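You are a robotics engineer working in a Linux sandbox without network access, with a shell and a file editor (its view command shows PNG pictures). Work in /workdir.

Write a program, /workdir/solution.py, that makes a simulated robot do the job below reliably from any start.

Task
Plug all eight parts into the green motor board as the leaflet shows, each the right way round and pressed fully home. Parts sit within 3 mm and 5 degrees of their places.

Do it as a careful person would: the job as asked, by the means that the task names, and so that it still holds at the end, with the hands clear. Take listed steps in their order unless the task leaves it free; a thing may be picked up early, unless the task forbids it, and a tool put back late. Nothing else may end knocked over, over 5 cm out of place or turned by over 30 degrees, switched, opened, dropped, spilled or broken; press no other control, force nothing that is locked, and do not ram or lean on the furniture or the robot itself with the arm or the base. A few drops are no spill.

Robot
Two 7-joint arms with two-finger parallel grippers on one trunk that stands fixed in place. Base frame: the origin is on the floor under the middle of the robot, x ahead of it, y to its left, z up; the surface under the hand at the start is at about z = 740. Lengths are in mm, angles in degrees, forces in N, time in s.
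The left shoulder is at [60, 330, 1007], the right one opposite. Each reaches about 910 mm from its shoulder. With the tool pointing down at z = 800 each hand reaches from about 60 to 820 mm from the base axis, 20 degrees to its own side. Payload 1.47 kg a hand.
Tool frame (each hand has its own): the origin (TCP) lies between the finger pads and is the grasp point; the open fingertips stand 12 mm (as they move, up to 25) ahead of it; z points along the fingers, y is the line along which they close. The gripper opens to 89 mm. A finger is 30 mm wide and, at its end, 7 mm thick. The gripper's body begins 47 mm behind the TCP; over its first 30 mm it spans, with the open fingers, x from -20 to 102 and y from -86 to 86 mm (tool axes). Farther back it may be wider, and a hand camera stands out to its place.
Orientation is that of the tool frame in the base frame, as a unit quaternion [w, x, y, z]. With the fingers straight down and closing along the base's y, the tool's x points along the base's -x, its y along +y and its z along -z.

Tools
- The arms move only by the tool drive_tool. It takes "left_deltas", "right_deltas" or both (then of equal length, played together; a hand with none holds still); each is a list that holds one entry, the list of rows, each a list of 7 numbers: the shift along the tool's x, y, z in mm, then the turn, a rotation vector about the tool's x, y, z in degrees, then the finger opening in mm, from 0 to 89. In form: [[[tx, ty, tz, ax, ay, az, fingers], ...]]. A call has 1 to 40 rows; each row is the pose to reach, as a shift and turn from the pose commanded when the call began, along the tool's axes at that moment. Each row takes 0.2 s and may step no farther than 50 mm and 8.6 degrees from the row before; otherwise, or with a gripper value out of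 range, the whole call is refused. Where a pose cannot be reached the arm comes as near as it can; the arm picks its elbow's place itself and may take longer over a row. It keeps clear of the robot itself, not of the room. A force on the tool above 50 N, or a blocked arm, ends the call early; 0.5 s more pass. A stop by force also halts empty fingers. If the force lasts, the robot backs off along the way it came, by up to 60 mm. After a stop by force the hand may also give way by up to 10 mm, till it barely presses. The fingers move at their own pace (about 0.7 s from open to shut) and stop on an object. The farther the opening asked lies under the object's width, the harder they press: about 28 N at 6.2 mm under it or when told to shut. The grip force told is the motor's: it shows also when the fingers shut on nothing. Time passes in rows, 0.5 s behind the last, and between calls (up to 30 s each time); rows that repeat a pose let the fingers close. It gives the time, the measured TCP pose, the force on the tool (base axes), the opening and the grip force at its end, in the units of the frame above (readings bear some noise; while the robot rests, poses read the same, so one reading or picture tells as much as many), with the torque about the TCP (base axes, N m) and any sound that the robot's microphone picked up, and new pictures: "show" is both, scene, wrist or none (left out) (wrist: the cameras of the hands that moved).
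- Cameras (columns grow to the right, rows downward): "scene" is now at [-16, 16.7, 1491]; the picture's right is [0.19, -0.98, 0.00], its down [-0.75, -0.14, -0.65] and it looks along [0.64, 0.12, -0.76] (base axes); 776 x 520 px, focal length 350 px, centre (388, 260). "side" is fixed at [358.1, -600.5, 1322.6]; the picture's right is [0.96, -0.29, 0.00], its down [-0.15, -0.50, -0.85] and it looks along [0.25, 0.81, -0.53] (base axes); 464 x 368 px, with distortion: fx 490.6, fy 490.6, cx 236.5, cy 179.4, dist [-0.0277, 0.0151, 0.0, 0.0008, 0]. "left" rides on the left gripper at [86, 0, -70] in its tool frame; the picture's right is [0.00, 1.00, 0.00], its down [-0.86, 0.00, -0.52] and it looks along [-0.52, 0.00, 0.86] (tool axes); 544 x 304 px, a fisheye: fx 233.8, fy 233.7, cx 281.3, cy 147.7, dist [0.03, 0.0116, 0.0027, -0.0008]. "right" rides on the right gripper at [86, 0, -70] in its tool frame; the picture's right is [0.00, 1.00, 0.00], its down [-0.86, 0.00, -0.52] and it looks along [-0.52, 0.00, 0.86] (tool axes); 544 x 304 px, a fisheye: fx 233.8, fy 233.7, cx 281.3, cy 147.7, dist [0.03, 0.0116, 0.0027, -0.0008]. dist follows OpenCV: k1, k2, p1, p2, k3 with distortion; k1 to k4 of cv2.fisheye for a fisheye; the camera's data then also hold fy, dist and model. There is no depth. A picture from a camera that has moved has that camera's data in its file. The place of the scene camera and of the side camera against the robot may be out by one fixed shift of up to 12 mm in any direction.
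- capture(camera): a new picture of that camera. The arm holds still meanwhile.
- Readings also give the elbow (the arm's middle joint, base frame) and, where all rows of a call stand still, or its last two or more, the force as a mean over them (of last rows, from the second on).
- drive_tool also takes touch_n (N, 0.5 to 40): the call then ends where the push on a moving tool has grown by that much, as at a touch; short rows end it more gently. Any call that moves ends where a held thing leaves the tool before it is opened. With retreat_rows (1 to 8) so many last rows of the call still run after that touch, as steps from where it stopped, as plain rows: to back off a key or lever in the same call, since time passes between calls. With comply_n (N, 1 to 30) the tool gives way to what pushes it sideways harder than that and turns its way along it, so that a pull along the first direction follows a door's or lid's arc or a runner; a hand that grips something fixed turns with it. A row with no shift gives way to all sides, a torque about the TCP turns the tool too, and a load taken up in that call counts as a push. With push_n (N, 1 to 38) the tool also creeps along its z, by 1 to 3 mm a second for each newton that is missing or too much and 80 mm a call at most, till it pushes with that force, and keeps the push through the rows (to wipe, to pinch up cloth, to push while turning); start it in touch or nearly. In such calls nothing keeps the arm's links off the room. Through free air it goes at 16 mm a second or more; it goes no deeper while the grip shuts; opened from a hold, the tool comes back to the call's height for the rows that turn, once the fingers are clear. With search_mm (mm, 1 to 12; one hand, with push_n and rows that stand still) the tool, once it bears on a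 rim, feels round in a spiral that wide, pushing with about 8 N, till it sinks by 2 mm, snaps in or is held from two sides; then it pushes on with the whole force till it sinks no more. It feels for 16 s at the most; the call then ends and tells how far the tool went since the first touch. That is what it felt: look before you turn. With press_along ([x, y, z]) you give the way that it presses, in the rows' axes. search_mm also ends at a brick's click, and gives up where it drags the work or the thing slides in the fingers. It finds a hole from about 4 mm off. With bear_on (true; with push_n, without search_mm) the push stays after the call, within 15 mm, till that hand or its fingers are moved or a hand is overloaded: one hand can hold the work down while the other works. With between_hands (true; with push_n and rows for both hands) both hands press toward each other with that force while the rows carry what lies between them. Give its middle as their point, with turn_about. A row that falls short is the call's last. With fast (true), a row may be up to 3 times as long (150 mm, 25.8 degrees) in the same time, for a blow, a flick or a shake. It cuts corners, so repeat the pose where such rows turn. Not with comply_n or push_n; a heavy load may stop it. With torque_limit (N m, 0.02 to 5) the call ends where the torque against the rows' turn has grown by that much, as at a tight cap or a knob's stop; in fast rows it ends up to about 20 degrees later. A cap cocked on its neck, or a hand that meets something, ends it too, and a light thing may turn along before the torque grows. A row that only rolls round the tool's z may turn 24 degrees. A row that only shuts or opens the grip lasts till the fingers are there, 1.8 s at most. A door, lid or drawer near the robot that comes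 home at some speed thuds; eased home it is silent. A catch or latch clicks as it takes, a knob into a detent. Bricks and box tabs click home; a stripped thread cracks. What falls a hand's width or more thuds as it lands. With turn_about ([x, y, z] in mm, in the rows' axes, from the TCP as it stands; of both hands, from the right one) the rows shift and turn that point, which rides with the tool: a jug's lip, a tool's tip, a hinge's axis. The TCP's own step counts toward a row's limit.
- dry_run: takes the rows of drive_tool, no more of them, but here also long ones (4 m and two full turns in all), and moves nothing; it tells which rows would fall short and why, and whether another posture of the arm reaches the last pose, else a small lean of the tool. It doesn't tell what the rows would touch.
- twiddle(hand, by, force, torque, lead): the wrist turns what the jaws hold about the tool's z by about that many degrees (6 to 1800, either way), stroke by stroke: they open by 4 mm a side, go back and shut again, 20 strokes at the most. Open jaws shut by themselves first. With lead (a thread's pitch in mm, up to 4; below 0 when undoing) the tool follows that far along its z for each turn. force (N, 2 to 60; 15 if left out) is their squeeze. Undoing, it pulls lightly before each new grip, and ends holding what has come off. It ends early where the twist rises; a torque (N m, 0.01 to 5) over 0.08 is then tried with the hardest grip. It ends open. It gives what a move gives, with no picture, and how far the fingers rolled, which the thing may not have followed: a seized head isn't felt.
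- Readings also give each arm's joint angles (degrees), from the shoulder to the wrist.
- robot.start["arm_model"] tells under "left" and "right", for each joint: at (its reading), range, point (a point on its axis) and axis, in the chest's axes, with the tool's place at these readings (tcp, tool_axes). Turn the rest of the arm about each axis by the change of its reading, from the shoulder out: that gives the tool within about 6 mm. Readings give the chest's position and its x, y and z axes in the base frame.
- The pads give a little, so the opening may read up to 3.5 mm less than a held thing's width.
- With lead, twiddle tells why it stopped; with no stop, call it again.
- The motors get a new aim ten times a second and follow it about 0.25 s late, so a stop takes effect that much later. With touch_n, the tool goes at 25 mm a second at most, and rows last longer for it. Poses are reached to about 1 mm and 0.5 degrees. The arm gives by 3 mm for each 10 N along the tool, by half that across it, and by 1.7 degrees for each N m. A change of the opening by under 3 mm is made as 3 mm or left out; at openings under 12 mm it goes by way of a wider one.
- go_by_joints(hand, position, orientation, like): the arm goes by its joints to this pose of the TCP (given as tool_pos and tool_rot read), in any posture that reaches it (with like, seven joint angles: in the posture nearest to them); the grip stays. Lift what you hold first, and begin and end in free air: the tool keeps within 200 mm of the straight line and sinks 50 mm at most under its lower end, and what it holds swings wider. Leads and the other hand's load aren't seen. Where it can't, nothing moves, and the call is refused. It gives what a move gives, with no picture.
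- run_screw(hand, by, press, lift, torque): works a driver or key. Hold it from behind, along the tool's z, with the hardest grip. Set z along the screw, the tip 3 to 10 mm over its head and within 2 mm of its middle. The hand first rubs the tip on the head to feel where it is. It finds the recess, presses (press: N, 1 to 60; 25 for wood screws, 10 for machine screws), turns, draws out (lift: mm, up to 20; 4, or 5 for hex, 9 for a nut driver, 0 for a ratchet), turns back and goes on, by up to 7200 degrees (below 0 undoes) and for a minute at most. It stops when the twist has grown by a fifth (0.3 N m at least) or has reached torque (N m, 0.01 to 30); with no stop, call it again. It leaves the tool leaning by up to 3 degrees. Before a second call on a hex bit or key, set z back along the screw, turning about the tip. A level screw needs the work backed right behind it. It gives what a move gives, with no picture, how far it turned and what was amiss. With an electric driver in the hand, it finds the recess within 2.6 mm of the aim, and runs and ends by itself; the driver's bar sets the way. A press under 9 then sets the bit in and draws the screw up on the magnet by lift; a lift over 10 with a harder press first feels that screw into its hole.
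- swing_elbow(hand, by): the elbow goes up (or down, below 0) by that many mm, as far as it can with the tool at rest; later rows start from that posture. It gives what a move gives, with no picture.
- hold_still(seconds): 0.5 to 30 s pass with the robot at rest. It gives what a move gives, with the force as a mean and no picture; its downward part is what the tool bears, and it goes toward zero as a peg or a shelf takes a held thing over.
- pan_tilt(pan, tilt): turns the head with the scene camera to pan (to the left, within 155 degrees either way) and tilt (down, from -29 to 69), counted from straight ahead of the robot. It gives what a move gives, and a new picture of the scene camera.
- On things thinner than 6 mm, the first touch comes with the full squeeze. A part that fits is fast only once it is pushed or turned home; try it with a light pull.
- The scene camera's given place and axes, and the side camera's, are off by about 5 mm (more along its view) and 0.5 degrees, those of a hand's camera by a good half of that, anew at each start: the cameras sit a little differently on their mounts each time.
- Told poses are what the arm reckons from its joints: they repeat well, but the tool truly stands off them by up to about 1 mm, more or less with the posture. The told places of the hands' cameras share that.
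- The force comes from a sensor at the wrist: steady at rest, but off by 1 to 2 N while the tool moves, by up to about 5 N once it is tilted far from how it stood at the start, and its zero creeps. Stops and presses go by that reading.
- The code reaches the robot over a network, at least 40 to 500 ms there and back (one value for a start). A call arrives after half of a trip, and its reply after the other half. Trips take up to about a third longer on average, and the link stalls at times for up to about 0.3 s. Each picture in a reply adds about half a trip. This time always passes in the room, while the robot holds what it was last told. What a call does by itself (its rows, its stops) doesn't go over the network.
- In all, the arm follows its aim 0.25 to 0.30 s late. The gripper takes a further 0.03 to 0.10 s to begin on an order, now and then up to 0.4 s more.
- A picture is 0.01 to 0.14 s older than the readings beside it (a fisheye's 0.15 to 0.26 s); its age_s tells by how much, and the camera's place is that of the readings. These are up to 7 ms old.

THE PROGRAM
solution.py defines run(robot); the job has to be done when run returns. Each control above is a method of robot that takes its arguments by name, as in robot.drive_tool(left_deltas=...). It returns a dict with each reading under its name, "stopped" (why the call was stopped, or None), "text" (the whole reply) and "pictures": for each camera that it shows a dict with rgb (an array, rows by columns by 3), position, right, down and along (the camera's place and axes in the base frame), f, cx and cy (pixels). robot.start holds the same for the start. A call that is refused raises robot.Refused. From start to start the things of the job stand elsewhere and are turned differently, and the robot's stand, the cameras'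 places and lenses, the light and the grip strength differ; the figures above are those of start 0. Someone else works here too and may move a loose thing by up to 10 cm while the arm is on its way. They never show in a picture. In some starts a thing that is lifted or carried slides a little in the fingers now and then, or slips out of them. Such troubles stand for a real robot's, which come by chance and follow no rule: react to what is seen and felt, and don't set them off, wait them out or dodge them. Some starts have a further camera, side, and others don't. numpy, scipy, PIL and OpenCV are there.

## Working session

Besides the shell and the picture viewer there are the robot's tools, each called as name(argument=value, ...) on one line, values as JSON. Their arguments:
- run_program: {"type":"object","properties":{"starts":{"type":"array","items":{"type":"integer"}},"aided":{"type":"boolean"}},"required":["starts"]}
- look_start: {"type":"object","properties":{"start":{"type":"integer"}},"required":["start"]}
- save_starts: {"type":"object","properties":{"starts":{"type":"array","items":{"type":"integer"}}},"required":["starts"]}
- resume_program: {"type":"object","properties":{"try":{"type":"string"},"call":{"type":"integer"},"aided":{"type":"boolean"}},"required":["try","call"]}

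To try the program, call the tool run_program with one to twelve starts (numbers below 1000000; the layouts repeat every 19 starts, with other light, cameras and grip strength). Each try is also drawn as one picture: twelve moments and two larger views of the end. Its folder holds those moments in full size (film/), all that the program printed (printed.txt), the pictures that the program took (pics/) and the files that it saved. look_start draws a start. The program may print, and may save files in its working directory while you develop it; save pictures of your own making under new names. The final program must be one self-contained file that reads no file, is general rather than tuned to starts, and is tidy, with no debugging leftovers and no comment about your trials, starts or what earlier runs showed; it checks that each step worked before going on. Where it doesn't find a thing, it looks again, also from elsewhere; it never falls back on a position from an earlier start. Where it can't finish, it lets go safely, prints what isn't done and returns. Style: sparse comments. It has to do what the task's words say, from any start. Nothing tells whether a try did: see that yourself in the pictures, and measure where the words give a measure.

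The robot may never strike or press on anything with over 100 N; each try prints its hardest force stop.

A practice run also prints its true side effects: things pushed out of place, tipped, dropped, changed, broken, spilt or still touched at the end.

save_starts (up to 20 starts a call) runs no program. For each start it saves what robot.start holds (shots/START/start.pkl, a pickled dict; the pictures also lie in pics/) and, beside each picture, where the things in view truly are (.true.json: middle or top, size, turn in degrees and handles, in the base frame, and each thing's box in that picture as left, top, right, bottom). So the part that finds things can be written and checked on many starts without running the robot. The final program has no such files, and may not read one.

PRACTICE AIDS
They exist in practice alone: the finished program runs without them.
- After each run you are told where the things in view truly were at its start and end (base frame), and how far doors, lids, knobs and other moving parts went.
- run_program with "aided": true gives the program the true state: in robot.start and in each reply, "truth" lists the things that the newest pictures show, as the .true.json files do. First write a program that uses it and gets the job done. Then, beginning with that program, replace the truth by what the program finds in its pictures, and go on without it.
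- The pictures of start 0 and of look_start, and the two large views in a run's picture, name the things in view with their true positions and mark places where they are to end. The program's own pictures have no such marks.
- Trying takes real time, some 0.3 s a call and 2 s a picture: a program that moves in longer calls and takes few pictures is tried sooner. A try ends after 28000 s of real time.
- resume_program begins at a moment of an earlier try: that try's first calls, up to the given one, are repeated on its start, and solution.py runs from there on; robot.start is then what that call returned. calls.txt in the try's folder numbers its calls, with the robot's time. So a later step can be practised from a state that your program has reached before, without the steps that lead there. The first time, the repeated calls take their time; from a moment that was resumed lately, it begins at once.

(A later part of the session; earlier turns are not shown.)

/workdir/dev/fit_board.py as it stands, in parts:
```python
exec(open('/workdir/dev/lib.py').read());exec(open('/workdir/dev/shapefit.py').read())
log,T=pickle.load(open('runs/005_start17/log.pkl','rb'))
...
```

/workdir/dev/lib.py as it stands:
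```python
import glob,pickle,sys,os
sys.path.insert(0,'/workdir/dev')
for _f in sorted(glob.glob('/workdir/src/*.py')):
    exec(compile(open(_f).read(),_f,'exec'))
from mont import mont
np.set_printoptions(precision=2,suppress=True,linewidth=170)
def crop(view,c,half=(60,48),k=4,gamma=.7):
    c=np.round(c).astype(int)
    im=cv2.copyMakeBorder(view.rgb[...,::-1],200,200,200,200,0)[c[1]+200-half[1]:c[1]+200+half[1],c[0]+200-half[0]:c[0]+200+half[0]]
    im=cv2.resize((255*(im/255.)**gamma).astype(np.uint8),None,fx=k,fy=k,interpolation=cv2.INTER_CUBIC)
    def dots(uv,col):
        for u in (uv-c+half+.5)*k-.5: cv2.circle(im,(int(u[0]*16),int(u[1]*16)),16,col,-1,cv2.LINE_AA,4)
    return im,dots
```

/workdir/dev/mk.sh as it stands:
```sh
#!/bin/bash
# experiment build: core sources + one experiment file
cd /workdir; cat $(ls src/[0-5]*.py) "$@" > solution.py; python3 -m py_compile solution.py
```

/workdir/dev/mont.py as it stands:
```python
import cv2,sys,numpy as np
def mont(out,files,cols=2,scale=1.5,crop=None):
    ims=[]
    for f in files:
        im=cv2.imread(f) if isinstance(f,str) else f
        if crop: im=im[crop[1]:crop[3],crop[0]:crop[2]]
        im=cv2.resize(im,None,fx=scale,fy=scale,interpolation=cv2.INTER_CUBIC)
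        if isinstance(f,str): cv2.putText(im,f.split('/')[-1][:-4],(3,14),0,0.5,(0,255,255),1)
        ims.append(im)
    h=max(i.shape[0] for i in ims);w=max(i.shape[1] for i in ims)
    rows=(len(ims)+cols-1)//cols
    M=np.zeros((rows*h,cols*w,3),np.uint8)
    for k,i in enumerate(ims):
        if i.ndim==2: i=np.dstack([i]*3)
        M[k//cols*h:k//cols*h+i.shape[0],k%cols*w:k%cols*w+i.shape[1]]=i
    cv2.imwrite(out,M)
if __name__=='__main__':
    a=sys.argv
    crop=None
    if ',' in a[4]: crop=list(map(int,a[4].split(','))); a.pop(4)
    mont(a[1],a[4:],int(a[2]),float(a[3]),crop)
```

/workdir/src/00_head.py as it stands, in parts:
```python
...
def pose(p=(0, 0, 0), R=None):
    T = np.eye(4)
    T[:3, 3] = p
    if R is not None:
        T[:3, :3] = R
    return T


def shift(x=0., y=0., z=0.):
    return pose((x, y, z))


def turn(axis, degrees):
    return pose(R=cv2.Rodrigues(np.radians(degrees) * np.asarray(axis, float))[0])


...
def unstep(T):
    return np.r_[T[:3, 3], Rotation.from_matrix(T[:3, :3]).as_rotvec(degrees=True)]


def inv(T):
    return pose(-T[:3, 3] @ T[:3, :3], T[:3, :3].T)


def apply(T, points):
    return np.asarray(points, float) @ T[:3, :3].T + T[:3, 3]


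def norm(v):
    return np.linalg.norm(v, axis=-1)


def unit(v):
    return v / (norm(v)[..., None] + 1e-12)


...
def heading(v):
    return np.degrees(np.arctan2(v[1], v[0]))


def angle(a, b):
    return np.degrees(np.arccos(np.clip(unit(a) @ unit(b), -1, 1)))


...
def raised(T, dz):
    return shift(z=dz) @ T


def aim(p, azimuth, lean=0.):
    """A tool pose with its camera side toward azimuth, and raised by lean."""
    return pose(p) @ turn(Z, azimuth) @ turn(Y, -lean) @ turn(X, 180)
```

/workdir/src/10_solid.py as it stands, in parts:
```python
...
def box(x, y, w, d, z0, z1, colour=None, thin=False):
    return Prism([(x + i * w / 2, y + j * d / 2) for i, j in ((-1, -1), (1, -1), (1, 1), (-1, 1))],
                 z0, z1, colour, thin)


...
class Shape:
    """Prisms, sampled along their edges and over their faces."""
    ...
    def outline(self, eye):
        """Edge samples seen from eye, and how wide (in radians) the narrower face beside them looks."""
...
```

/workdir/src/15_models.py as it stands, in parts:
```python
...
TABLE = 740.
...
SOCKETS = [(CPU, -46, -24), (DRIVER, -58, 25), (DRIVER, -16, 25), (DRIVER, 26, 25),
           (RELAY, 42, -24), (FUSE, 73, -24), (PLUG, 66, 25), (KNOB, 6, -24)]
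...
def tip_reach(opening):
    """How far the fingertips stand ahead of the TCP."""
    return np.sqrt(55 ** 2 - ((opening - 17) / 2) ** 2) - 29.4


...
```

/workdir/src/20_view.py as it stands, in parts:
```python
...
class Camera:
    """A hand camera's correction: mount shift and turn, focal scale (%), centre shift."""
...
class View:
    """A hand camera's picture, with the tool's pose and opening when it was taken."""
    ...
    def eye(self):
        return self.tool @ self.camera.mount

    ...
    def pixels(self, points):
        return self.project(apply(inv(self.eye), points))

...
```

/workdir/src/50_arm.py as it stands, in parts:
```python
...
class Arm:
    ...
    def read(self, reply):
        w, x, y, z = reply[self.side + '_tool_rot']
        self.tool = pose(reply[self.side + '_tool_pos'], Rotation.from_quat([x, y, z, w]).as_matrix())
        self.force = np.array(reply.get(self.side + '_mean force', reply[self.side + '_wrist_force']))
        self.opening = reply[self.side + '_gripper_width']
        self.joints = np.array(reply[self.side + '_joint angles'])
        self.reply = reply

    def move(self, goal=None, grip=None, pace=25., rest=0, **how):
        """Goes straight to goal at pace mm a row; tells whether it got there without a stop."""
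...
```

run_program(starts=[17], aided=true)

```text
start 17: the program ran to its end; ended at 492 s after 324 calls; force stops 0; side effects: none; picture: runs/010_start17/film.png
truly, at the start (base frame, mm): motor board middle [543.0, 213.0, 759.0], turned -15.0 degrees; processor module middle [547.0, -37.0, 762.0], turned -90.0 degrees; motor driver middle [653.0, -25.0, 763.0], turned -90.0 degrees; motor driver middle [653.0, -80.0, 763.0], turned -90.0 degrees; motor driver middle [653.0, -135.0, 763.0], turned -90.0 degrees; relay middle [600.0, -25.0, 767.0], turned -90.0 degrees; fuse middle [600.0, -80.0, 762.0], turned -90.0 degrees; terminal plug middle [600.0, -135.0, 762.0], turned -90.0 degrees; speed knob middle [542.0, -107.0, 760.0], turned 17.0 degrees; module board middle [595.0, -80.0, 749.0], turned -90.0 degrees
truly, at the end (base frame, mm): motor board middle [540.0, 213.0, 759.0], turned -14.0 degrees; processor module middle [551.0, -48.0, 759.0], turned 2.0 degrees; motor driver middle [490.0, 250.0, 774.0], turned -14.0 degrees; motor driver middle [653.0, -80.0, 763.0], turned -90.0 degrees; motor driver middle [653.0, -135.0, 763.0], turned -90.0 degrees; relay middle [600.0, -25.0, 767.0], turned -90.0 degrees; fuse middle [763.0, 121.0, 742.0], turned 5.0 degrees; terminal plug middle [601.0, -135.0, 762.0], turned -92.0 degrees; speed knob middle [541.0, -110.0, 760.0], turned 8.0 degrees; module board middle [595.0, -80.0, 749.0], turned -90.0 degrees; controller leaflet middle [872.0, 172.0, 873.0], turned -88.0 degrees
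0.4 -0.3  0.3] board [ 0.1 -0.6] (-15.0, 0, [766.0, 789.0])
   0 -1.7 [ 0.1 -0.4  2.6] moved [ 0.3  0.3 -8.9] rel [ 0.1  0.4 -6.3] F [-0.4 -0.6  0.4] board [ 0.1 -0.6] (-15.0, 0, [766.0, 789.0])
   0  1.7 [-0.4  2.   1.5] moved [ 0.6 -0.6 -7.2] rel [ 0.2  4.1 -5.6] F [-0.6  0.2  0.2] board [ 0.1 -0.2] (-15.0, 0, [766.0, 789.0])
   0 -2.5 [ 0.8 -2.5  2.4] moved [-0.7  0.1 -8.6] rel [ 0.1  0.1 -6.3] F [-0.9 -0.4  0.6] board [ 0.3 -0.1] (-15.0, 0, [766.0, 789.0])
   0  2.5 [-0.2  3.3  2.4] moved [ 0.3  0.1 -8.1] rel [ 0.2  4.7 -5.7] F [-0.7 -0.3  0.5] board [ 0.5 -0.4] (-15.0, 1, [766.0, 789.0])
   0    0 [-0.2  0.3  2.9] moved [ 0.8  1.2 -8.5] rel [-0.1  2.4 -5.7] F [-0.7 -0.   0.4] board [ 0.2 -0.3] (-15.0, 1, [766.0, 789.0])
   push 12 None -0.1 [-3.   0.6 11.7] [-3.8, 0.8, 12.2] None []
       then -0.1 [-2.4  0.6 11.6]
   push 12 2 -0.1 [-2.5  0.6 11.8] [-1.6, 0.7, 11.1] None []
       then -0.1 [-2.4  0.6 11.5]
   push 30 2 -0.1 [-4.   0.9 28.5] [-2.7, 0.9, 32.1] None []
       then -0.1 [-2.9  0.9 32. ]
   push 38 2 -0.2 [-2.5  0.3 37. ] [-1.3, 0.6, 37.0] None []
       then -0.2 [-1.7  0.5 37.2]
    (-15.0, 19, [758.0, 790.0])
== fuse
   0    0 [0.  0.4 2.3] moved [ 0.1 -0.1 -5.2] rel [-0.8  0.1 -2.9] F [-0.1 -0.3 -0.2] board [0.6 0.3] (-14.0, 5, [765.0, 785.0])
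  -1    0 [-0.4 -0.4  2.2] moved [-0.4 -0.4 -5.3] rel [-1.  -0.6 -3.1] F [-0.8 -0.1  0.2] board [ 0.9 -0.6] (-14.0, 4, [765.0, 785.0])
   1    0 [-0.8  0.2  3.1] moved [ 0.2 -0.  -4.8] rel [-0.2  0.3 -1.6] F [-0.7 -0.3  0.7] board [ 3.8 -0.4] (-14.0, 4, [766.0, 786.0])
-1.7    0 [-3.2 -0.1  1.8] moved [-0.1 -0.1 -4.7] rel [-2.2  0.  -2.8] F [-2.4 -0.5  0.9] board [ 7.8 -0.3] (-14.0, 6, [765.0, 785.0])
 1.7    0 [ 6.9 -3.3  3.4] moved [ -0.   -0.  -13.4] rel [ -1.8   0.6 -10.4] F [-0.7 -0.1  2.6] board [27.  -3.8] (-12.0, 5, [757.0, 778.0])
-2.5    0 [24.3 -7.5  5.1] moved [ 1.4 -0.  -4.6] rel [ 7.  -0.2 -1.2] F [-1.4 -0.   0.2] board [ 86.1 -16.1] (-10.0, 5, [766.0, 786.0])
 2.5    0 [-449.2   95.9  -49.3] moved [ -3.9   0.6 -14. ] rel [-526.7  111.7  -71.4] F [-3.4  0.6  0.8] board [ 758.7 -154.5] (-9.0, 5, [757.0, 778.0])
   0   -1 [-2.7e+09  5.6e+08 -3.0e+08] moved [-50.4  10.5 -19.3] rel [-2.7e+09  5.6e+08 -3.0e+08] F [-25.8   5.4  -2.6] board [105294.2 -22344.7] (-9.0, 5, [788.0, 809.0])
ERR Refused('230256.34858165585 is not a number from -1500 to 1500')
== terminal plug
ERR Refused('it found no way there; nothing moved')
== speed knob
ERR Refused('it found no way there; nothing moved')
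```

```bash
cd /workdir; head -62 runs/010_start17/printed.txt
```

```text
== processor module
   0    0 [-0.4 -0.1  2.6] moved [ -0.2  -0.2 -15.2] rel [  0.3  -0.8 -12.2] F [-0.  -0.2  0.2] board [ 0.1 -0.5] (2.0, 164, [742.0, 776.0])
  -1    0 [-0.7 -0.2  2.9] moved [  0.2   0.1 -14.6] rel [ -1.7  -0.6 -11.3] F [-0.1 -0.3  0. ] board [ 0.1 -0.2] (2.0, 164, [742.0, 776.0])
   1    0 [1.3 0.9 2.7] moved [  0.1  -0.6 -14.6] rel [  1.   -0.7 -11.7] F [-0.1 -0.3 -0. ] board [ 0.1 -0.2] (2.0, 164, [742.0, 776.0])
-1.7    0 [-2.4 -0.1  2.4] moved [  0.4   0.4 -14.6] rel [ -4.8   1.5 -12. ] F [-0.1 -0.1  0.2] board [-0.   0.3] (2.0, 164, [742.0, 776.0])
 1.7    0 [ 2.3 -0.3  2.2] moved [ -0.4  -0.1 -13.8] rel [  1.4   0.2 -11.3] F [-0.1 -0.2 -0.1] board [-0.2  0.1] (2.0, 164, [742.0, 776.0])
-2.5    0 [-3.3 -0.2  2. ] moved [  1.   -0.4 -13.5] rel [ -4.2  -0.6 -11.3] F [-0.1 -0.3 -0.1] board [0.  0.2] (2.0, 164, [742.0, 776.0])
 2.5    0 [ 2.4 -0.2  2.6] moved [ -0.3  -0.1 -14.4] rel [  0.8  -0.6 -11.6] F [-0.1 -0.2 -0.2] board [ 0.  -0.1] (2.0, 164, [742.0, 776.0])
   0   -1 [ 0.4 -0.1  2.4] moved [ -0.2  -0.  -14.4] rel [  0.6  -0.7 -11.6] F [-0.2 -0.4  0.1] board [0.1 0. ] (2.0, 164, [742.0, 776.0])
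   0    1 [ 0.8 -0.1  2.2] moved [  0.   -0.2 -14.5] rel [  0.2   1.7 -12.2] F [-0.2 -0.4  0.1] board [-0.2  0. ] (2.0, 164, [742.0, 776.0])
   0 -1.7 [-0.9 -0.5  2.3] moved [  0.5   0.1 -13.8] rel [  1.2   0.1 -11.3] F [-0.2 -0.2  0.3] board [ 0.1 -0.3] (2.0, 164, [742.0, 776.0])
   0  1.7 [0.4 0.1 2.4] moved [  0.   -0.6 -14.3] rel [  0.6   1.4 -11.7] F [-0.1 -0.2  0.2] board [-0.2 -0. ] (2.0, 164, [742.0, 776.0])
   0 -2.5 [-0.6 -1.7  2.7] moved [ -0.1   0.2 -12.1] rel [-0.2 -0.2 -9.1] F [-0.8  1.5  0.2] board [ 0.  -0.4] (2.0, 164, [742.0, 776.0])
   0  2.5 [-0.2  0.2  2.2] moved [  0.   -0.5 -12.9] rel [ -3.4  -0.3 -10.5] F [-0.3 -3.1  1.6] board [-0.1 -0. ] (2.0, 164, [742.0, 776.0])
   0    0 [-0.8 -0.1  2.8] moved [  0.3   0.  -14.4] rel [ -4.   -0.5 -11.1] F [-0.3 -0.5  0.2] board [0.2 0.3] (2.0, 164, [742.0, 776.0])
   push 12 None -3.0 [-5.2  0.2 11.4] [-6.0, 0.5, 13.3] None []
       then -3.0 [-6.   0.3 13.3]
   push 12 2 -3.0 [-2.6  0.4 11.5] [-2.3, 0.2, 11.4] None []
       then -3.0 [-2.3  0.4 11.3]
   push 30 2 -3.0 [-5.   1.  27.8] [-3.8, 0.1, 31.4] None []
clock: 180.7
left_tool_pos: [490.5, 201.8, 783.0]
left_tool_rot: [0.001, 0.991, -0.13, 0.014]
left_wrist_force: [-3.8, 0.1, 31.4]
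left_mean force: [-5.02, 1.03, 27.81]
left_moment: [-0.34, 0.06, -0.03]
left_gripper_width: 0.0
left_grasp_force: 22.8
left_joint angles: [8.7, 14.0, 7.7, 134.6, -3.9, 30.0, 4.5]
left_elbow: [178.9, 305.1, 1279.1]
right_ ... angles: [56.0, -61.4, -46.8, 139.6, -39.8, 91.4, -152.2]
right_elbow: [-43.0, -550.1, 1178.9]
left joints allow a turn about the tool's z of: [220.0, -220.0]
chest position: [-0.4, -0.3, 1006.9]
chest axes: [[1.0, 0.0, 0.0006], [0.0, 1.0, 0.0002], [-0.0006, -0.0002, 1.0]]
head pan, tilt: [7.0, 52.5]
       then -3.0 [-4.  -0.3 31.5]
   push 38 2 -3.0 [-3.5  0.7 36.7] [-2.5, -0.9, 36.6] None []
       then -3.0 [-2.5 -0.3 36.9]
    (2.0, 164, [742.0, 776.0])
== motor driver
   0    0 [0.7 0.8 2.9] moved [ 0.5 -0.4 -4.6] rel [-0.2  1.  -1.7] F [-0.3 -0.4  0.2] board [-0.1 -0.2] (-14.0, 1, [766.0, 789.0])
  -1    0 [-0.7 -0.   1.7] moved [ 0.  -0.4 -3.7] rel [-0.1 -0.2 -1.8] F [ 1.2 -0.7  0.3] board [-0.2 -0.2] (-15.0, 0, [766.0, 789.0])
   1    0 [1.2 0.8 2.5] moved [ 0.5  0.4 -4. ] rel [ 1.3  0.9 -1.6] F [-0.3 -0.3  0.2] board [ 0.1 -0.3] (-15.0, 0, [766.0, 789.0])
-1.7    0 [-1.3  0.2  2.8] moved [-0.6  0.8 -4.2] rel [-1.7  0.8 -1.5] F [-0.9 -0.3  0.3] board [ 0.3 -0.5] (-14.0, 0, [766.0, 789.0])
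 1.7    0 [ 1.8 -0.1  2.8] moved [ 0.4 -0.6 -8.7] rel [ 2.  -0.1 -5.9] F [-0.5 -0.5  0.3] board [ 0.2 -0.2] (-15.0, 0, [766.0, 789.0])
-2.5    0 [-1.9 -2.   2.2] moved [ 0.1 -0.1 -7.9] rel [-1.6  2.2 -5.9] F [-0.5 -0.6  0.3] board [-0.3  0.1] (-16.0, 0, [766.0, 789.0])
 2.5    0 [3.  2.2 2.6] moved [ 0.   0.2 -8.5] rel [ 3.2  4.1 -5.9] F [-1.  -0.1  0.3] board [-0.2  0.1] (-15.0, 1, [766.0, 789.0])
   0   -1 [ 0.6 -3.4  2.7] moved [-0.6 -0.2 -8.9] rel [ 0.1 -0.6 -6.3] F [-0.6 -0.3  0.6] board [0.2 0.2] (-14.0, 0, [766.0, 789.0])
   0    1 [-0.1  0.3  3. ] moved [ 0.3  0.5 -9. ] rel [-0.9  1.  -5.6] F [-0.4 -0.3  0.3] board [ 0.1 -0.6] (-15.0, 0, [766.0, 789.0])
   0 -1.7 [ 0.1 -0.4  2.6] moved [ 0.3  0.3 -8.9] rel [ 0.1  0.4 -6.3] F [-0.4 -0.6  0.4] board [ 0.1 -0.6] (-15.0, 0, [766.0, 789.0])
   0  1.7 [-0.4  2.   1.5] moved [ 0.6 -0.6 -7.2] rel [ 0.2  4.1 -5.6] F [-0.6  0.2  0.2] board [ 0.1 -0.2] (-15.0, 0, [766.0, 789.0])
   0 -2.5 [ 0.8 -2.5  2.4] moved [-0.7  0.1 -8.6] rel [ 0.1  0.1 -6.3] F [-0.9 -0.4  0.6] board [ 0.3 -0.1] (-15.0, 0, [766.0, 789.0])
   0  2.5 [-0.2  3.3  2.4] moved [ 0.3  0.1 -8.1] rel [ 0.2  4.7 -5.7] F [-0.7 -0.3  0.5] board [ 0.5 -0.4] (-15.0, 1, [766.0, 789.0])
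   0    0 [-0.2  0.3  2.9] moved [ 0.8  1.2 -8.5] rel [-0.1  2.4 -5.7] F [-0.7 -0.   0.4] board [ 0.2 -0.3] (-15.0, 1, [766.0, 789.0])
   push 12 None -0.1 [-3.   0.6 11.7] [-3.8, 0.8, 12.2] None []
       then -0.1 [-2.4  0.6 11.6]
   push 12 2 -0.1 [-2.5  0.6 11.8] [-1.6, 0.7, 11.1] None []
       then -0.1 [-2.4  0.6 11.5]
   push 30 2 -0.1 [-4.   0.9 28.5] [-2.7, 0.9, 32.1] None []
       then -0.1 [-2.9  0.9 32. ]
   push 38 2 -0.2 [-2.5  0.3 37. ] [-1.3, 0.6, 37.0] None []
```

```bash
cd /workdir; export OMP_NUM_THREADS=1 OPENBLAS_NUM_THREADS=1; cat > dev/t.py <<'E'
exec(open('dev/lib.py').read())
for run in ('009','010'):
  log=pickle.load(open(f'runs/{run}_start17/log.pkl','rb'))
  ims=[];cnt={}
  for tag,d,tool,op,tr in log:
    n=tag[0]; cnt[n]=cnt.get(n,0)+1
    c=[t for t in tr if t['name']==SOCKETS[n][0].name]
    c=min(c,key=lambda t:norm(np.array(t['centre'])-tool[:3,3])) if c else None
    if (n==5 and cnt[n]<9) or (n==1 and run=='010' and (cnt[n]<3 or 12<cnt[n]<19)) or (n==0 and run=='010' and cnt[n]<3):
        print(run,tag,tool[:3,3],round(angle(tool[:3,2],-Z),1),op,c and (c['centre'],c['yaw'],c['tilt']), c and apply(inv(tool),c['centre']))
        if run=='010':
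            v=View(d,tool,op,Camera())
            im,_=crop(v,(281,190),(70,60),2.5,.6); cv2.putText(im,str(tag),(3,14),0,.5,(0,255,255)); ims.append(im)
mont('v/a.png',ims[:15],5,1)
E
python3 dev/t.py; head -12 runs/010_start17/calls.txt | tr '\n' ';'
```

```text
009 (5, 'pre') [600.4 -79.7 821.7] 0.3 34.0 ([600.0, -80.0, 762.0], -90.0, 0) [ 0.38  0.65 59.7 ]
009 (5, 'around') [599.2 -79.6 786.3] 0.3 34.0 ([600.0, -80.0, 762.0], -90.0, 0) [ 0.44 -0.7  24.3 ]
009 (5, 'shut') [599.2 -79.7 786.3] 0.3 18.9 ([600.0, -80.0, 763.0], -90.0, 0) [ 0.33 -0.7  23.3 ]
009 (5, 'high') [606.1 169.3 851. ] 0.2 18.9 ([608.0, 170.0, 827.0], -15.0, 0) [ 1.65 -1.09 24.  ]
009 (5, 'over') [605.7 168.9 808.2] 0.2 18.9 ([607.0, 170.0, 784.0], -15.0, 0) [ 0.97 -1.31 24.2 ]
009 (5, 'over') [609.4 169.  808.2] 6.4 18.9 ([608.0, 170.0, 785.0], -15.0, 6) [ 0.96 -0.61 23.24]
009 (5, 'touch') [607.9 168.9 799.8] 3.9 18.9 ([608.0, 170.0, 776.0], -15.0, 6) [ 1.42 -0.92 23.77]
009 (5, 'done') [606.9 169.8 784.2] 4.0 30.4 ([607.0, 171.0, 770.0], -15.0, 0) [ 0.76 -1.   14.2 ]
010 (0, 'pre') [547.4 -37.  818.5] 0.3 37.6 ([547.0, -37.0, 762.0], -90.0, 0) [ 0.24  0.48 56.5 ]
010 (0, 'over') [491.5 202.5 802.4] 0.6 0.0 ([551.0, -48.0, 759.0], 2.0, 164) [122.85 225.76  45.99]
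010 (1, 'pre') [653.4 -24.2 817.9] 0.2 33.2 ([653.0, -25.0, 763.0], -90.0, 0) [-0.62  0.8  54.9 ]
010 (1, 'over') [492.7 249.6 803.8] 0.3 20.1 ([494.0, 252.0, 785.0], -16.0, 0) [ 2.58  0.65 18.81]
010 (1, 'down') [490.4 251.6 796.1] 0.1 20.1 ([491.0, 254.0, 778.0], -14.0, 0) [ 2.45 -0.04 18.1 ]
010 (1, 'over') [490.  251.6 803.2] 0.1 20.1 ([491.0, 254.0, 785.0], -14.0, 0) [ 2.55  0.34 18.2 ]
010 (1, 'aimed') [493.3 249.9 800.3] 0.6 20.1 ([494.0, 252.0, 782.0], -15.0, 1) [ 2.01  0.14 18.32]
010 (1, 'down') [493.5 249.2 791.6] 0.6 19.6 ([494.0, 252.0, 778.0], -15.0, 0) [ 2.68 -0.25 13.63]
010 (1, 'over') [493.7 249.5 802.7] 0.6 19.6 ([494.0, 253.0, 789.0], -15.0, 0) [ 3.3  -0.63 13.74]
010 (1, 'aimed') [489.8 251.9 799.5] 0.1 19.6 ([491.0, 255.0, 786.0], -16.0, 0) [ 3.29  0.28 13.51]
010 (5, 'pre') [600.  -79.5 821.8] 0.3 31.6 ([600.0, -80.0, 762.0], -90.0, 0) [ 0.75  0.08 59.8 ]
010 (5, 'over') [605.  169.4 809.1] 0.6 18.9 ([606.0, 170.0, 784.0], -15.0, 1) [ 0.68 -1.07 25.09]
010 (5, 'aimed') [605.3 170.7 805. ] 0.6 18.9 ([606.0, 172.0, 780.0], -14.0, 1) [ 0.48 -1.65 24.98]
010 (5, 'down') [605.4 170.6 799.8] 0.6 18.9 ([606.0, 172.0, 775.0], -14.0, 5) [ 0.35 -1.72 24.78]
010 (5, 'over') [605.6 170.5 809.3] 0.5 18.9 ([606.0, 171.0, 784.0], -14.0, 5) [ 0.34 -0.8  25.29]
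010 (5, 'aimed') [604.8 170.1 805. ] 1.2 18.9 ([606.0, 171.0, 780.0], -14.0, 4) [ 0.45 -1.41 25.  ]
010 (5, 'down') [604.3 169.8 799.7] 1.1 18.9 ([606.0, 171.0, 775.0], -14.0, 4) [ 0.92 -1.83 24.7 ]
010 (5, 'over') [604.5 170.1 809. ] 1.2 18.9 ([606.0, 171.0, 784.0], -14.0, 4) [ 0.74 -1.49 25.01]
1 2.6 s drive_tool;2 5.7 s go_by_joints;3 7.3 s drive_tool;4 8.3 s drive_tool;5 9.8 s drive_tool;6 10.6 s drive_tool;7 12.4 s drive_tool;8 13.9 s drive_tool;9 16.3 s go_by_joints;10 18.8 s drive_tool;11 19.8 s drive_tool;12 20.7 s drive_tool;
```

View /workdir/v/a.png

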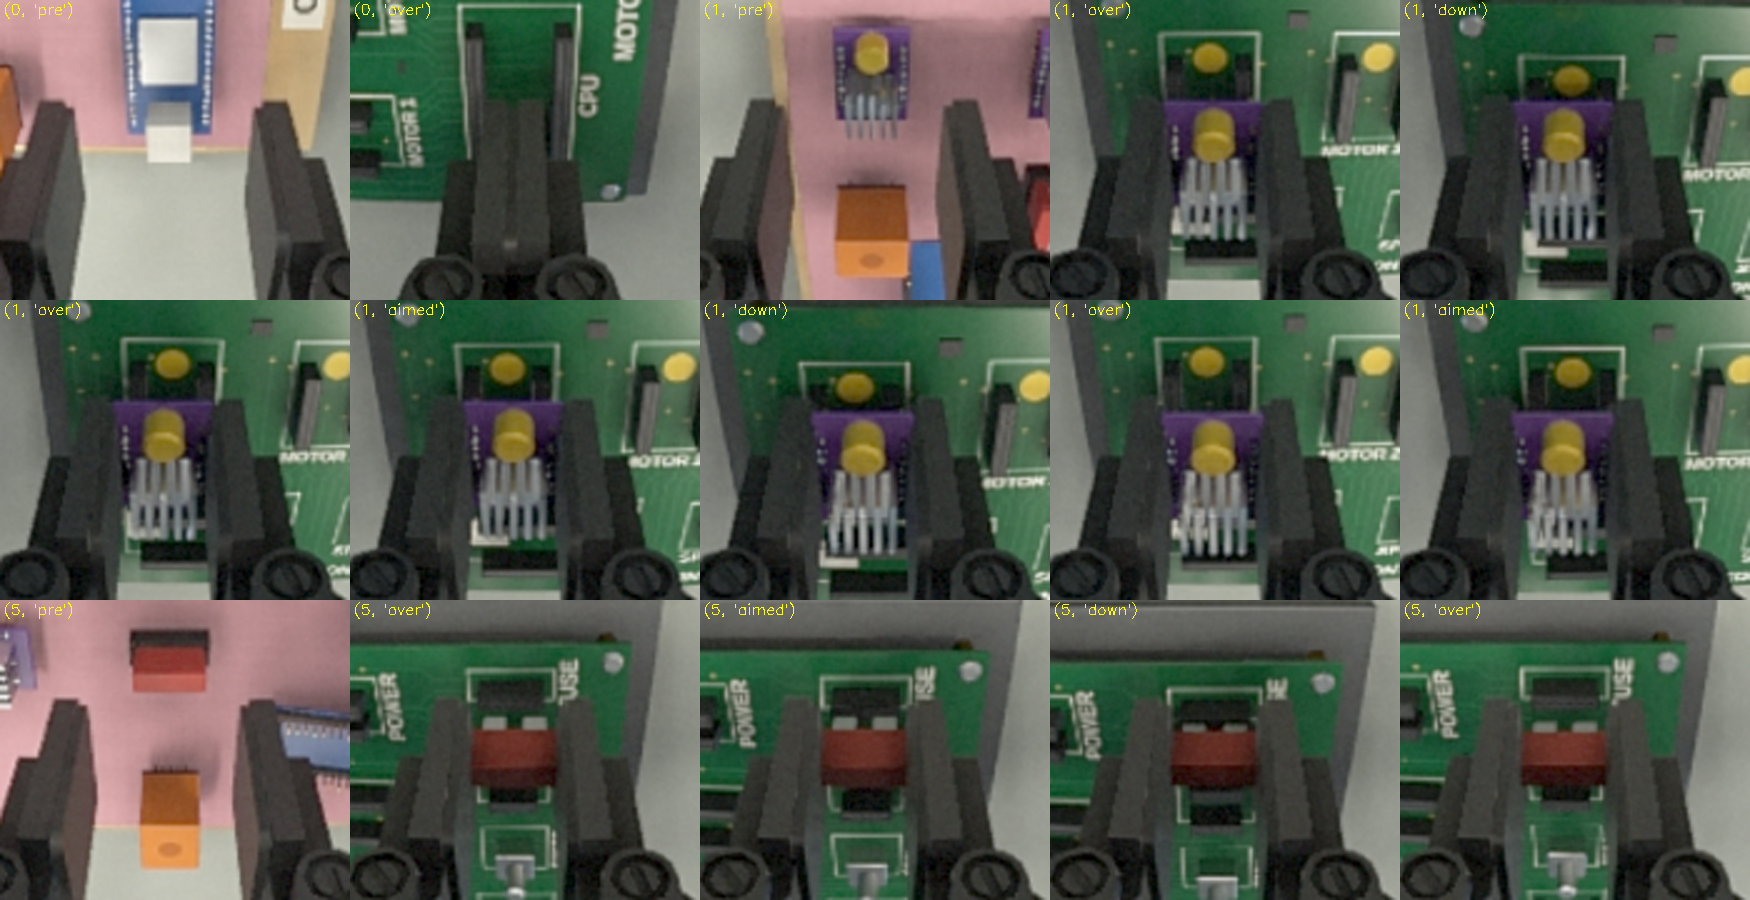

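```bash
cd /workdir; cat > dev/e10.py <<'E'

import pickle
def run(robot):
    np.set_printoptions(precision=1, suppress=True)
    L = Arm(robot, 'left'); L.grip = 0.
    ims = []
    def look(tag):
        v = L.look(); ims.append(v.rgb)
        c = [t for t in L.reply['truth'] if t['name'].startswith('proc')][0]
        print(tag, L.tool[:3, 3], L.opening, L.reply['left_grasp_force'], L.force, c['centre'], c['yaw'], c['tilt'], L.reply['stopped'])
    look('shut')
    for k in range(3):
        L.move(raised(L.tool, 20), pace=10); look('up')
    for k in range(6):
        L.move(shift(y=60 * (-1) ** k) @ L.tool, pace=30); look('side')
    L.move(raised(L.tool, -75), pace=2, touch_n=30); look('down')
    pickle.dump(ims, open('log.pkl', 'wb'))
E
dev/mk.sh dev/e10.py
```

```text
(no output)
```

resume_program(try="010_start17", call=7, aided=true)

```text
start 17: the program ran to its end; ended at 44 s after 21 calls; force stops 0; side effects: mc processor is still touched; picture: runs/011_start17/film.png
truly, at the start (base frame, mm): motor board middle [543.0, 213.0, 759.0], turned -15.0 degrees; processor module middle [547.0, -37.0, 762.0], turned -90.0 degrees; motor driver middle [653.0, -25.0, 763.0], turned -90.0 degrees; motor driver middle [653.0, -80.0, 763.0], turned -90.0 degrees; motor driver middle [653.0, -135.0, 763.0], turned -90.0 degrees; relay middle [600.0, -25.0, 767.0], turned -90.0 degrees; fuse middle [600.0, -80.0, 762.0], turned -90.0 degrees; terminal plug middle [600.0, -135.0, 762.0], turned -90.0 degrees; speed knob middle [542.0, -107.0, 760.0], turned 17.0 degrees; module board middle [595.0, -80.0, 749.0], turned -90.0 degrees
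truly, at the end (base frame, mm): motor board middle [543.0, 213.0, 759.0], turned -15.0 degrees; processor module middle [552.0, -61.0, 763.0], turned -87.0 degrees; motor driver middle [656.0, -27.0, 763.0], turned -90.0 degrees; motor driver middle [656.0, -82.0, 763.0], turned -90.0 degrees; motor driver middle [656.0, -137.0, 763.0], turned -90.0 degrees; relay middle [603.0, -27.0, 767.0], turned -90.0 degrees; fuse middle [603.0, -82.0, 762.0], turned -90.0 degrees; terminal plug middle [603.0, -137.0, 762.0], turned -90.0 degrees; speed knob middle [545.0, -109.0, 760.0], turned 17.0 degrees; module board middle [598.0, -82.0, 749.0], turned -90.0 degrees; controller leaflet middle [872.0, 172.0, 873.0], turned -88.0 degrees
shut [547.  -38.2 782.4] 24.0 27.9 [-0.2  0.  -0.2] [548.0, -38.0, 763.0] -90.0 0 None
up [547.2 -38.1 802.6] 24.0 28.0 [ 0.  -0.1 -0.3] [547.0, -38.0, 783.0] -90.0 0 None
up [547.3 -38.3 822.4] 0.0 22.7 [-0.5 -0.1 -0.1] [548.0, -58.0, 762.0] -87.0 0 None
up [547.8 -37.9 842.6] 0.0 22.4 [-0.  -0.1 -0.2] [548.0, -58.0, 762.0] -87.0 0 None
side [547.3  21.6 842.5] 0.0 22.6 [-0.1 -0.3  0.1] [548.0, -58.0, 762.0] -87.0 0 None
side [547.2 -38.2 842.6] 0.0 22.8 [-0.  -0.1 -0. ] [548.0, -58.0, 762.0] -87.0 0 None
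side [547.2  21.7 842.1] 0.0 23.0 [-0.1 -0.1  0.2] [548.0, -58.0, 762.0] -87.0 0 None
side [546.7 -37.8 842.7] 0.0 23.2 [-0.1 -0.1  0.1] [548.0, -58.0, 762.0] -87.0 0 None
side [547.5  21.6 842.4] 0.0 22.6 [-0.2 -0.1 -0.2] [548.0, -58.0, 762.0] -87.0 0 None
side [547.3 -38.1 842.6] 0.0 22.9 [-0.1 -0.3  0. ] [548.0, -58.0, 762.0] -87.0 0 None
down [551.  -41.5 798.2] 0.0 22.7 [-0.2  0.1  1. ] [552.0, -61.0, 763.0] -87.0 0 None
```

```bash
cd /workdir; export OMP_NUM_THREADS=1 OPENBLAS_NUM_THREADS=1; cat > dev/t.py <<'E'
exec(open('dev/lib.py').read())
import json
np.set_printoptions(precision=0,suppress=True)
for s in range(19):
    th={}
    for f in glob.glob(f'shots/{s}/pics/*.true.json'):
        d=json.load(open(f))['things']
        if len(d)>len(th): th=d
    b=[t for t in th if t['name']=='motor board'][0]
    B=pose(b['centre'])@turn(Z,b['yaw'])
    S=np.array([apply(B,[x,y,0])[:2] for k,x,y in SOCKETS])
    P=np.array([t['centre'][:2] for t in th if t['name'] in [k.name for k,_,_ in SOCKETS]])
    st=pickle.load(open(f'shots/{s}/start.pkl','rb'))
    lf=[t for t in th if 'leaflet' in t['name']]
    print(s,b['centre'][:2],b['yaw'],'L',norm(S-[60,330]),'Rmin',norm(S-[60,-330]).min().round(),'| parts R',norm(P-[60,-330]).max().round(),'L',norm(P-[60,330]).min().round(),norm(P-[60,330]).max().round(), lf and (lf[0]['centre'],lf[0]['yaw']), np.array(st['chest position']))
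E
python3 dev/t.py
```

```text
0 [634.0, 141.0] -137.0 L [608. 655. 634. 615. 564. 551. 599. 580.] Rmin 668.0 | parts R 667.0 L 610.0 754.0 [] [   0.   -0. 1007.]
1 [593.0, 179.0] 94.0 L [593. 554. 536. 522. 564. 557. 511. 575.] Rmin 681.0 | parts R 667.0 L 632.0 754.0 [] [   0.    0. 1007.]
2 [587.0, 228.0] -132.0 L [542. 589. 566. 546. 495. 481. 529. 513.] Rmin 694.0 | parts R 693.0 L 581.0 721.0 [] [   0.    0. 1007.]
3 [637.0, 213.0] -36.0 L [537. 548. 585. 623. 618. 647. 659. 585.] Rmin 761.0 | parts R 712.0 L 650.0 794.0 [] [  -0.    0. 1007.]
4 [635.0, 103.0] -131.0 L [613. 663. 647. 634. 582. 574. 624. 594.] Rmin 643.0 | parts R 637.0 L 641.0 778.0 [] [   0.    0. 1007.]
5 [677.0, 104.0] -145.0 L [666. 712. 687. 664. 614. 597. 644. 634.] Rmin 682.0 | parts R 692.0 L 684.0 824.0 [] [   0.    0. 1007.]
6 [561.0, 269.0] 75.0 L [524. 475. 478. 484. 536. 543. 494. 529.] Rmin 718.0 | parts R 680.0 L 576.0 719.0 [] [   0.   -0. 1007.]
7 [537.0, 288.0] -141.0 L [498. 538. 508. 479. 432. 411. 453. 458.] Rmin 711.0 | parts R 718.0 L 555.0 696.0 [] [  -0.   -0. 1007.]
8 [598.0, 236.0] -33.0 L [494. 505. 542. 580. 577. 606. 617. 543.] Rmin 750.0 | parts R 691.0 L 581.0 724.0 [] [   0.   -0. 1007.]
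9 [536.0, 130.0] 22.0 L [503. 458. 487. 518. 563. 586. 549. 538.] Rmin 610.0 | parts R 667.0 L 610.0 721.0 [] [  -0.   -0. 1007.]
10 [722.0, 234.0] 15.0 L [637. 606. 645. 684. 717. 746. 721. 684.] Rmin 818.0 | parts R 755.0 L 667.0 808.0 [] [  -0.    0. 1007.]
11 [654.0, 178.0] -114.0 L [599. 650. 641. 634. 584. 581. 631. 588.] Rmin 705.0 | parts R 738.0 L 720.0 863.0 [] [  -0.    0. 1007.]
12 [636.0, 172.0] 100.0 L [639. 603. 582. 564. 603. 593. 549. 617.] Rmin 714.0 | parts R 659.0 L 610.0 754.0 [] [  -0.   -0. 1007.]
13 [603.0, 148.0] -19.0 L [527. 516. 557. 599. 615. 646. 639. 579.] Rmin 680.0 | parts R 666.0 L 604.0 747.0 ([874.0, 187.0, 873.0], -86.0) [  -0.    0. 1007.]
14 [613.0, 69.0] 115.0 L [662. 643. 609. 576. 596. 574. 545. 623.] Rmin 649.0 | parts R 620.0 L 675.0 818.0 ([854.0, 55.0, 873.0], -94.0) [   0.   -0. 1007.]
15 [554.0, 210.0] 101.0 L [550. 514. 493. 475. 515. 506. 461. 528.] Rmin 678.0 | parts R 659.0 L 604.0 748.0 [] [   0.    0. 1007.]
16 [634.0, 175.0] -26.0 L [545. 543. 584. 625. 632. 663. 664. 596.] Rmin 725.0 | parts R 667.0 L 610.0 754.0 [] [   0.   -0. 1007.]
17 [543.0, 213.0] -15.0 L [451. 440. 482. 524. 539. 570. 564. 503.] Rmin 685.0 | parts R 667.0 L 610.0 754.0 [] [   0.   -0. 1007.]
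18 [696.0, 196.0] -55.0 L [600. 627. 656. 686. 666. 690. 716. 638.] Rmin 799.0 | parts R 759.0 L 703.0 832.0 [] [   0.    0. 1007.]
```

```bash
cd /workdir; export OMP_NUM_THREADS=1 OPENBLAS_NUM_THREADS=1; cat > src/45_reach.py <<'E'


# ---------------------------------------------------------------- reach

class Chain:
    """An arm's kinematics."""
    EASY = np.array([0., 25, 0, 115, 0, 50, 0])

    def __init__(self, start, side):
        model = start['arm_model'][side]
        chest = pose(start['chest position'], np.transpose(start['chest axes']))
        self.at, (self.lo, self.hi) = np.array(model['at']), np.transpose(model['range'])
        self.points, self.axes = apply(chest, model['point']), unit(model['axis'] @ chest[:3, :3].T)
        self.tool = chest @ pose(model['tcp'], Rotation.from_matrix(np.transpose(model['tool_axes'])).as_matrix())
        self.shoulder = self.points[0]

    def forward(self, q):
        """The tool's pose, and each joint's point and axis."""
        T, points, axes = np.eye(4), [], []
        for p, a, d in zip(self.points, self.axes, q - self.at):
            points.append(apply(T, p))
            axes.append(T[:3, :3] @ a)
            R = cv2.Rodrigues(np.radians(d) * a)[0]
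            T = T @ pose(p - R @ p, R)
        return T @ self.tool, np.array(points), np.array(axes)

    def solve(self, goal, near=None):
        """Joint angles with the elbow up and well inside their ranges, or None."""
        wrist = apply(goal, (0, 0, -247)) - self.shoulder
        if norm(wrist) > 715:
            return None
        q = self.EASY.copy() if near is None else near.copy()
        if near is None:
            q[0] = heading(wrist) * self.axes[0, 2]
            T, _, axes = self.forward(q)
            q[6] = np.clip(unstep(goal @ inv(T))[3:] @ axes[6], -150, 150)
        ease = np.array([1, 1, .15, 1, .7, 1, 1])
        for _ in range(40):
            T, points, axes = self.forward(q)
            error = np.r_[(goal[:3, 3] - T[:3, 3]) / 4, unstep(goal @ inv(T))[3:]]
            if norm(error) < .1:
                inside = (q > self.lo + 12).all() and (q < self.hi - (12, 12, 12, 24, 12, 12, 12)).all()
                return q if inside and points[3:, 2].min() > TABLE + 110 else None
            J = np.c_[np.cross(axes, T[:3, 3] - points) * np.pi / 720, axes].T * ease
            d = ease * (J.T @ np.linalg.solve(J @ J.T + .003 * np.eye(6), error))
            q += d * min(1, 25 / np.abs(d).max())
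        return None
E
cat > dev/t.py <<'E'
exec(open('dev/lib.py').read())
import time
np.set_printoptions(precision=0,suppress=True)
st=pickle.load(open('shots/17/start.pkl','rb'))
C={s:Chain(st,s) for s in ('left','right')}
for side,p,az,lean in [('left',(500,200,790),0,0),('left',(500,200,790),150,0),('left',(500,200,790),-160,0),('left',(760,330,790),0,0),('left',(775,330,790),0,0),('left',(790,330,790),0,0),('left',(800,330,790),0,12),('left',(840,330,790),0,24),
   ('right',(450,-50,790),90,60),('right',(450,-50,790),60,60),('right',(450,-50,790),30,60),('right',(450,-50,790),0,60),('right',(450,-50,790),90,90),('left',(450,-50,790),-90,30),('left',(450,-50,790),90,-30),('left',(450,-50,790),-120,30),('left',(450,-50,790),-150,30),('left',(450,-50,790),60,0),('right',(400,-50,790),120,60)]:
    t=time.time(); q=C[side].solve(aim(p,az,lean)); print(side,p,az,lean,q,round(time.time()-t,3))
for r in range(700,740,4):
    q=C['left'].solve(aim((60+r,330,790),0)); print(r,q)
E
python3 dev/t.py
```

```text
left (500, 200, 790) 0 0 [ 16.  15.   0. 131.   0.  34.  16.] 0.008
left (500, 200, 790) 150 0 None 0.001
left (500, 200, 790) -160 0 [  16.   15.    0.  131.    0.   34. -144.] 0.001
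left (760, 330, 790) 0 0 [ 0. 60.  0. 55.  0. 65. -0.] 0.002
left (775, 330, 790) 0 0 None 0.0
left (790, 330, 790) 0 0 None 0.0
left (800, 330, 790) 0 12 [ 0. 59.  0. 61.  0. 49. -0.] 0.002
left (840, 330, 790) 0 24 [ 0. 60.  0. 63.  0. 33. -0.] 0.002
right (450, -50, 790) 90 60 [  14.   23.    2.  134.   91.   56. -153.] 0.002
right (450, -50, 790) 60 60 None 0.003
right (450, -50, 790) 30 60 None 0.002
right (450, -50, 790) 0 60 [  53.   18.   -2.  142. -118.   48.  160.] 0.002
right (450, -50, 790) 90 90 None 0.002
left (450, -50, 790) -90 30 [  39.   23.    2.  123.   60.   25. -103.] 0.001
left (450, -50, 790) 90 -30 [ 39.  23.   2. 123.  60.  25.  77.] 0.002
left (450, -50, 790) -120 30 [  34.   29.    1.  112.   44.   45. -118.] 0.001
left (450, -50, 790) -150 30 [  34.   37.    1.   96.   29.   64. -133.] 0.001
left (450, -50, 790) 60 0 [ 44.  28.  -0. 111.   0.  42. 104.] 0.001
right (400, -50, 790) 120 60 [  13.   28.    2.  124.   62.   70. -151.] 0.002
700 [ 0. 60.  0. 55.  0. 65. -0.]
704 [ 0. 61.  0. 52.  0. 67. -0.]
708 [ 0. 63.  0. 49.  0. 68. -0.]
712 [ 0. 65.  0. 45.  0. 70. -0.]
716 None
720 None
724 None
728 None
732 None
736 None
```

```bash
cd /workdir; export OMP_NUM_THREADS=1 OPENBLAS_NUM_THREADS=1; cat > dev/t.py <<'E'
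exec(open('dev/lib.py').read())
log=pickle.load(open('runs/006_start17/log.pkl','rb'))
cam=Camera(np.array([2.37, 0.89, -4.86, -0.15, 0.01, -0.02, 0.05, -1.08, -0.6]))
ims=[]
for e in log[:9]:
    print(e['w'],e['p'])
    if round(e['w']) not in (89,50,20,0): continue
    v=View(e['pic'],pose(e['p'],e['R']),e['w'],cam)
    t,w=tip_reach(e['w'])-1.1,e['w']/2
    sh=Shape([box(0,k*(w+3.5),30,7,t-38,t) for k in (-1,1)],2)
    c=v.pixels(apply(v.tool,[0,-w,5]))
    im,dots=crop(v,c+(-15,0),(60,55),7,.5)
    i,_=sh.outline(cam.mount[:3,3]); dots(v.pixels(apply(v.tool,sh.at[i])),(255,0,255)); ims.append(im)
mont('v/a.png',ims,2,1)
E
python3 dev/t.py
```

```text
88.7 [419.7  63.3 772.2]
70.0 [420.   63.3 771.6]
50.0 [419.9  63.1 772.3]
34.9 [419.9  63.  771.8]
24.8 [420.6  63.5 772.4]
20.1 [419.5  63.2 772.1]
12.1 [419.4  63.1 772.1]
6.0 [419.4  63.1 771.8]
0.0 [420.1  63.  771.8]
```

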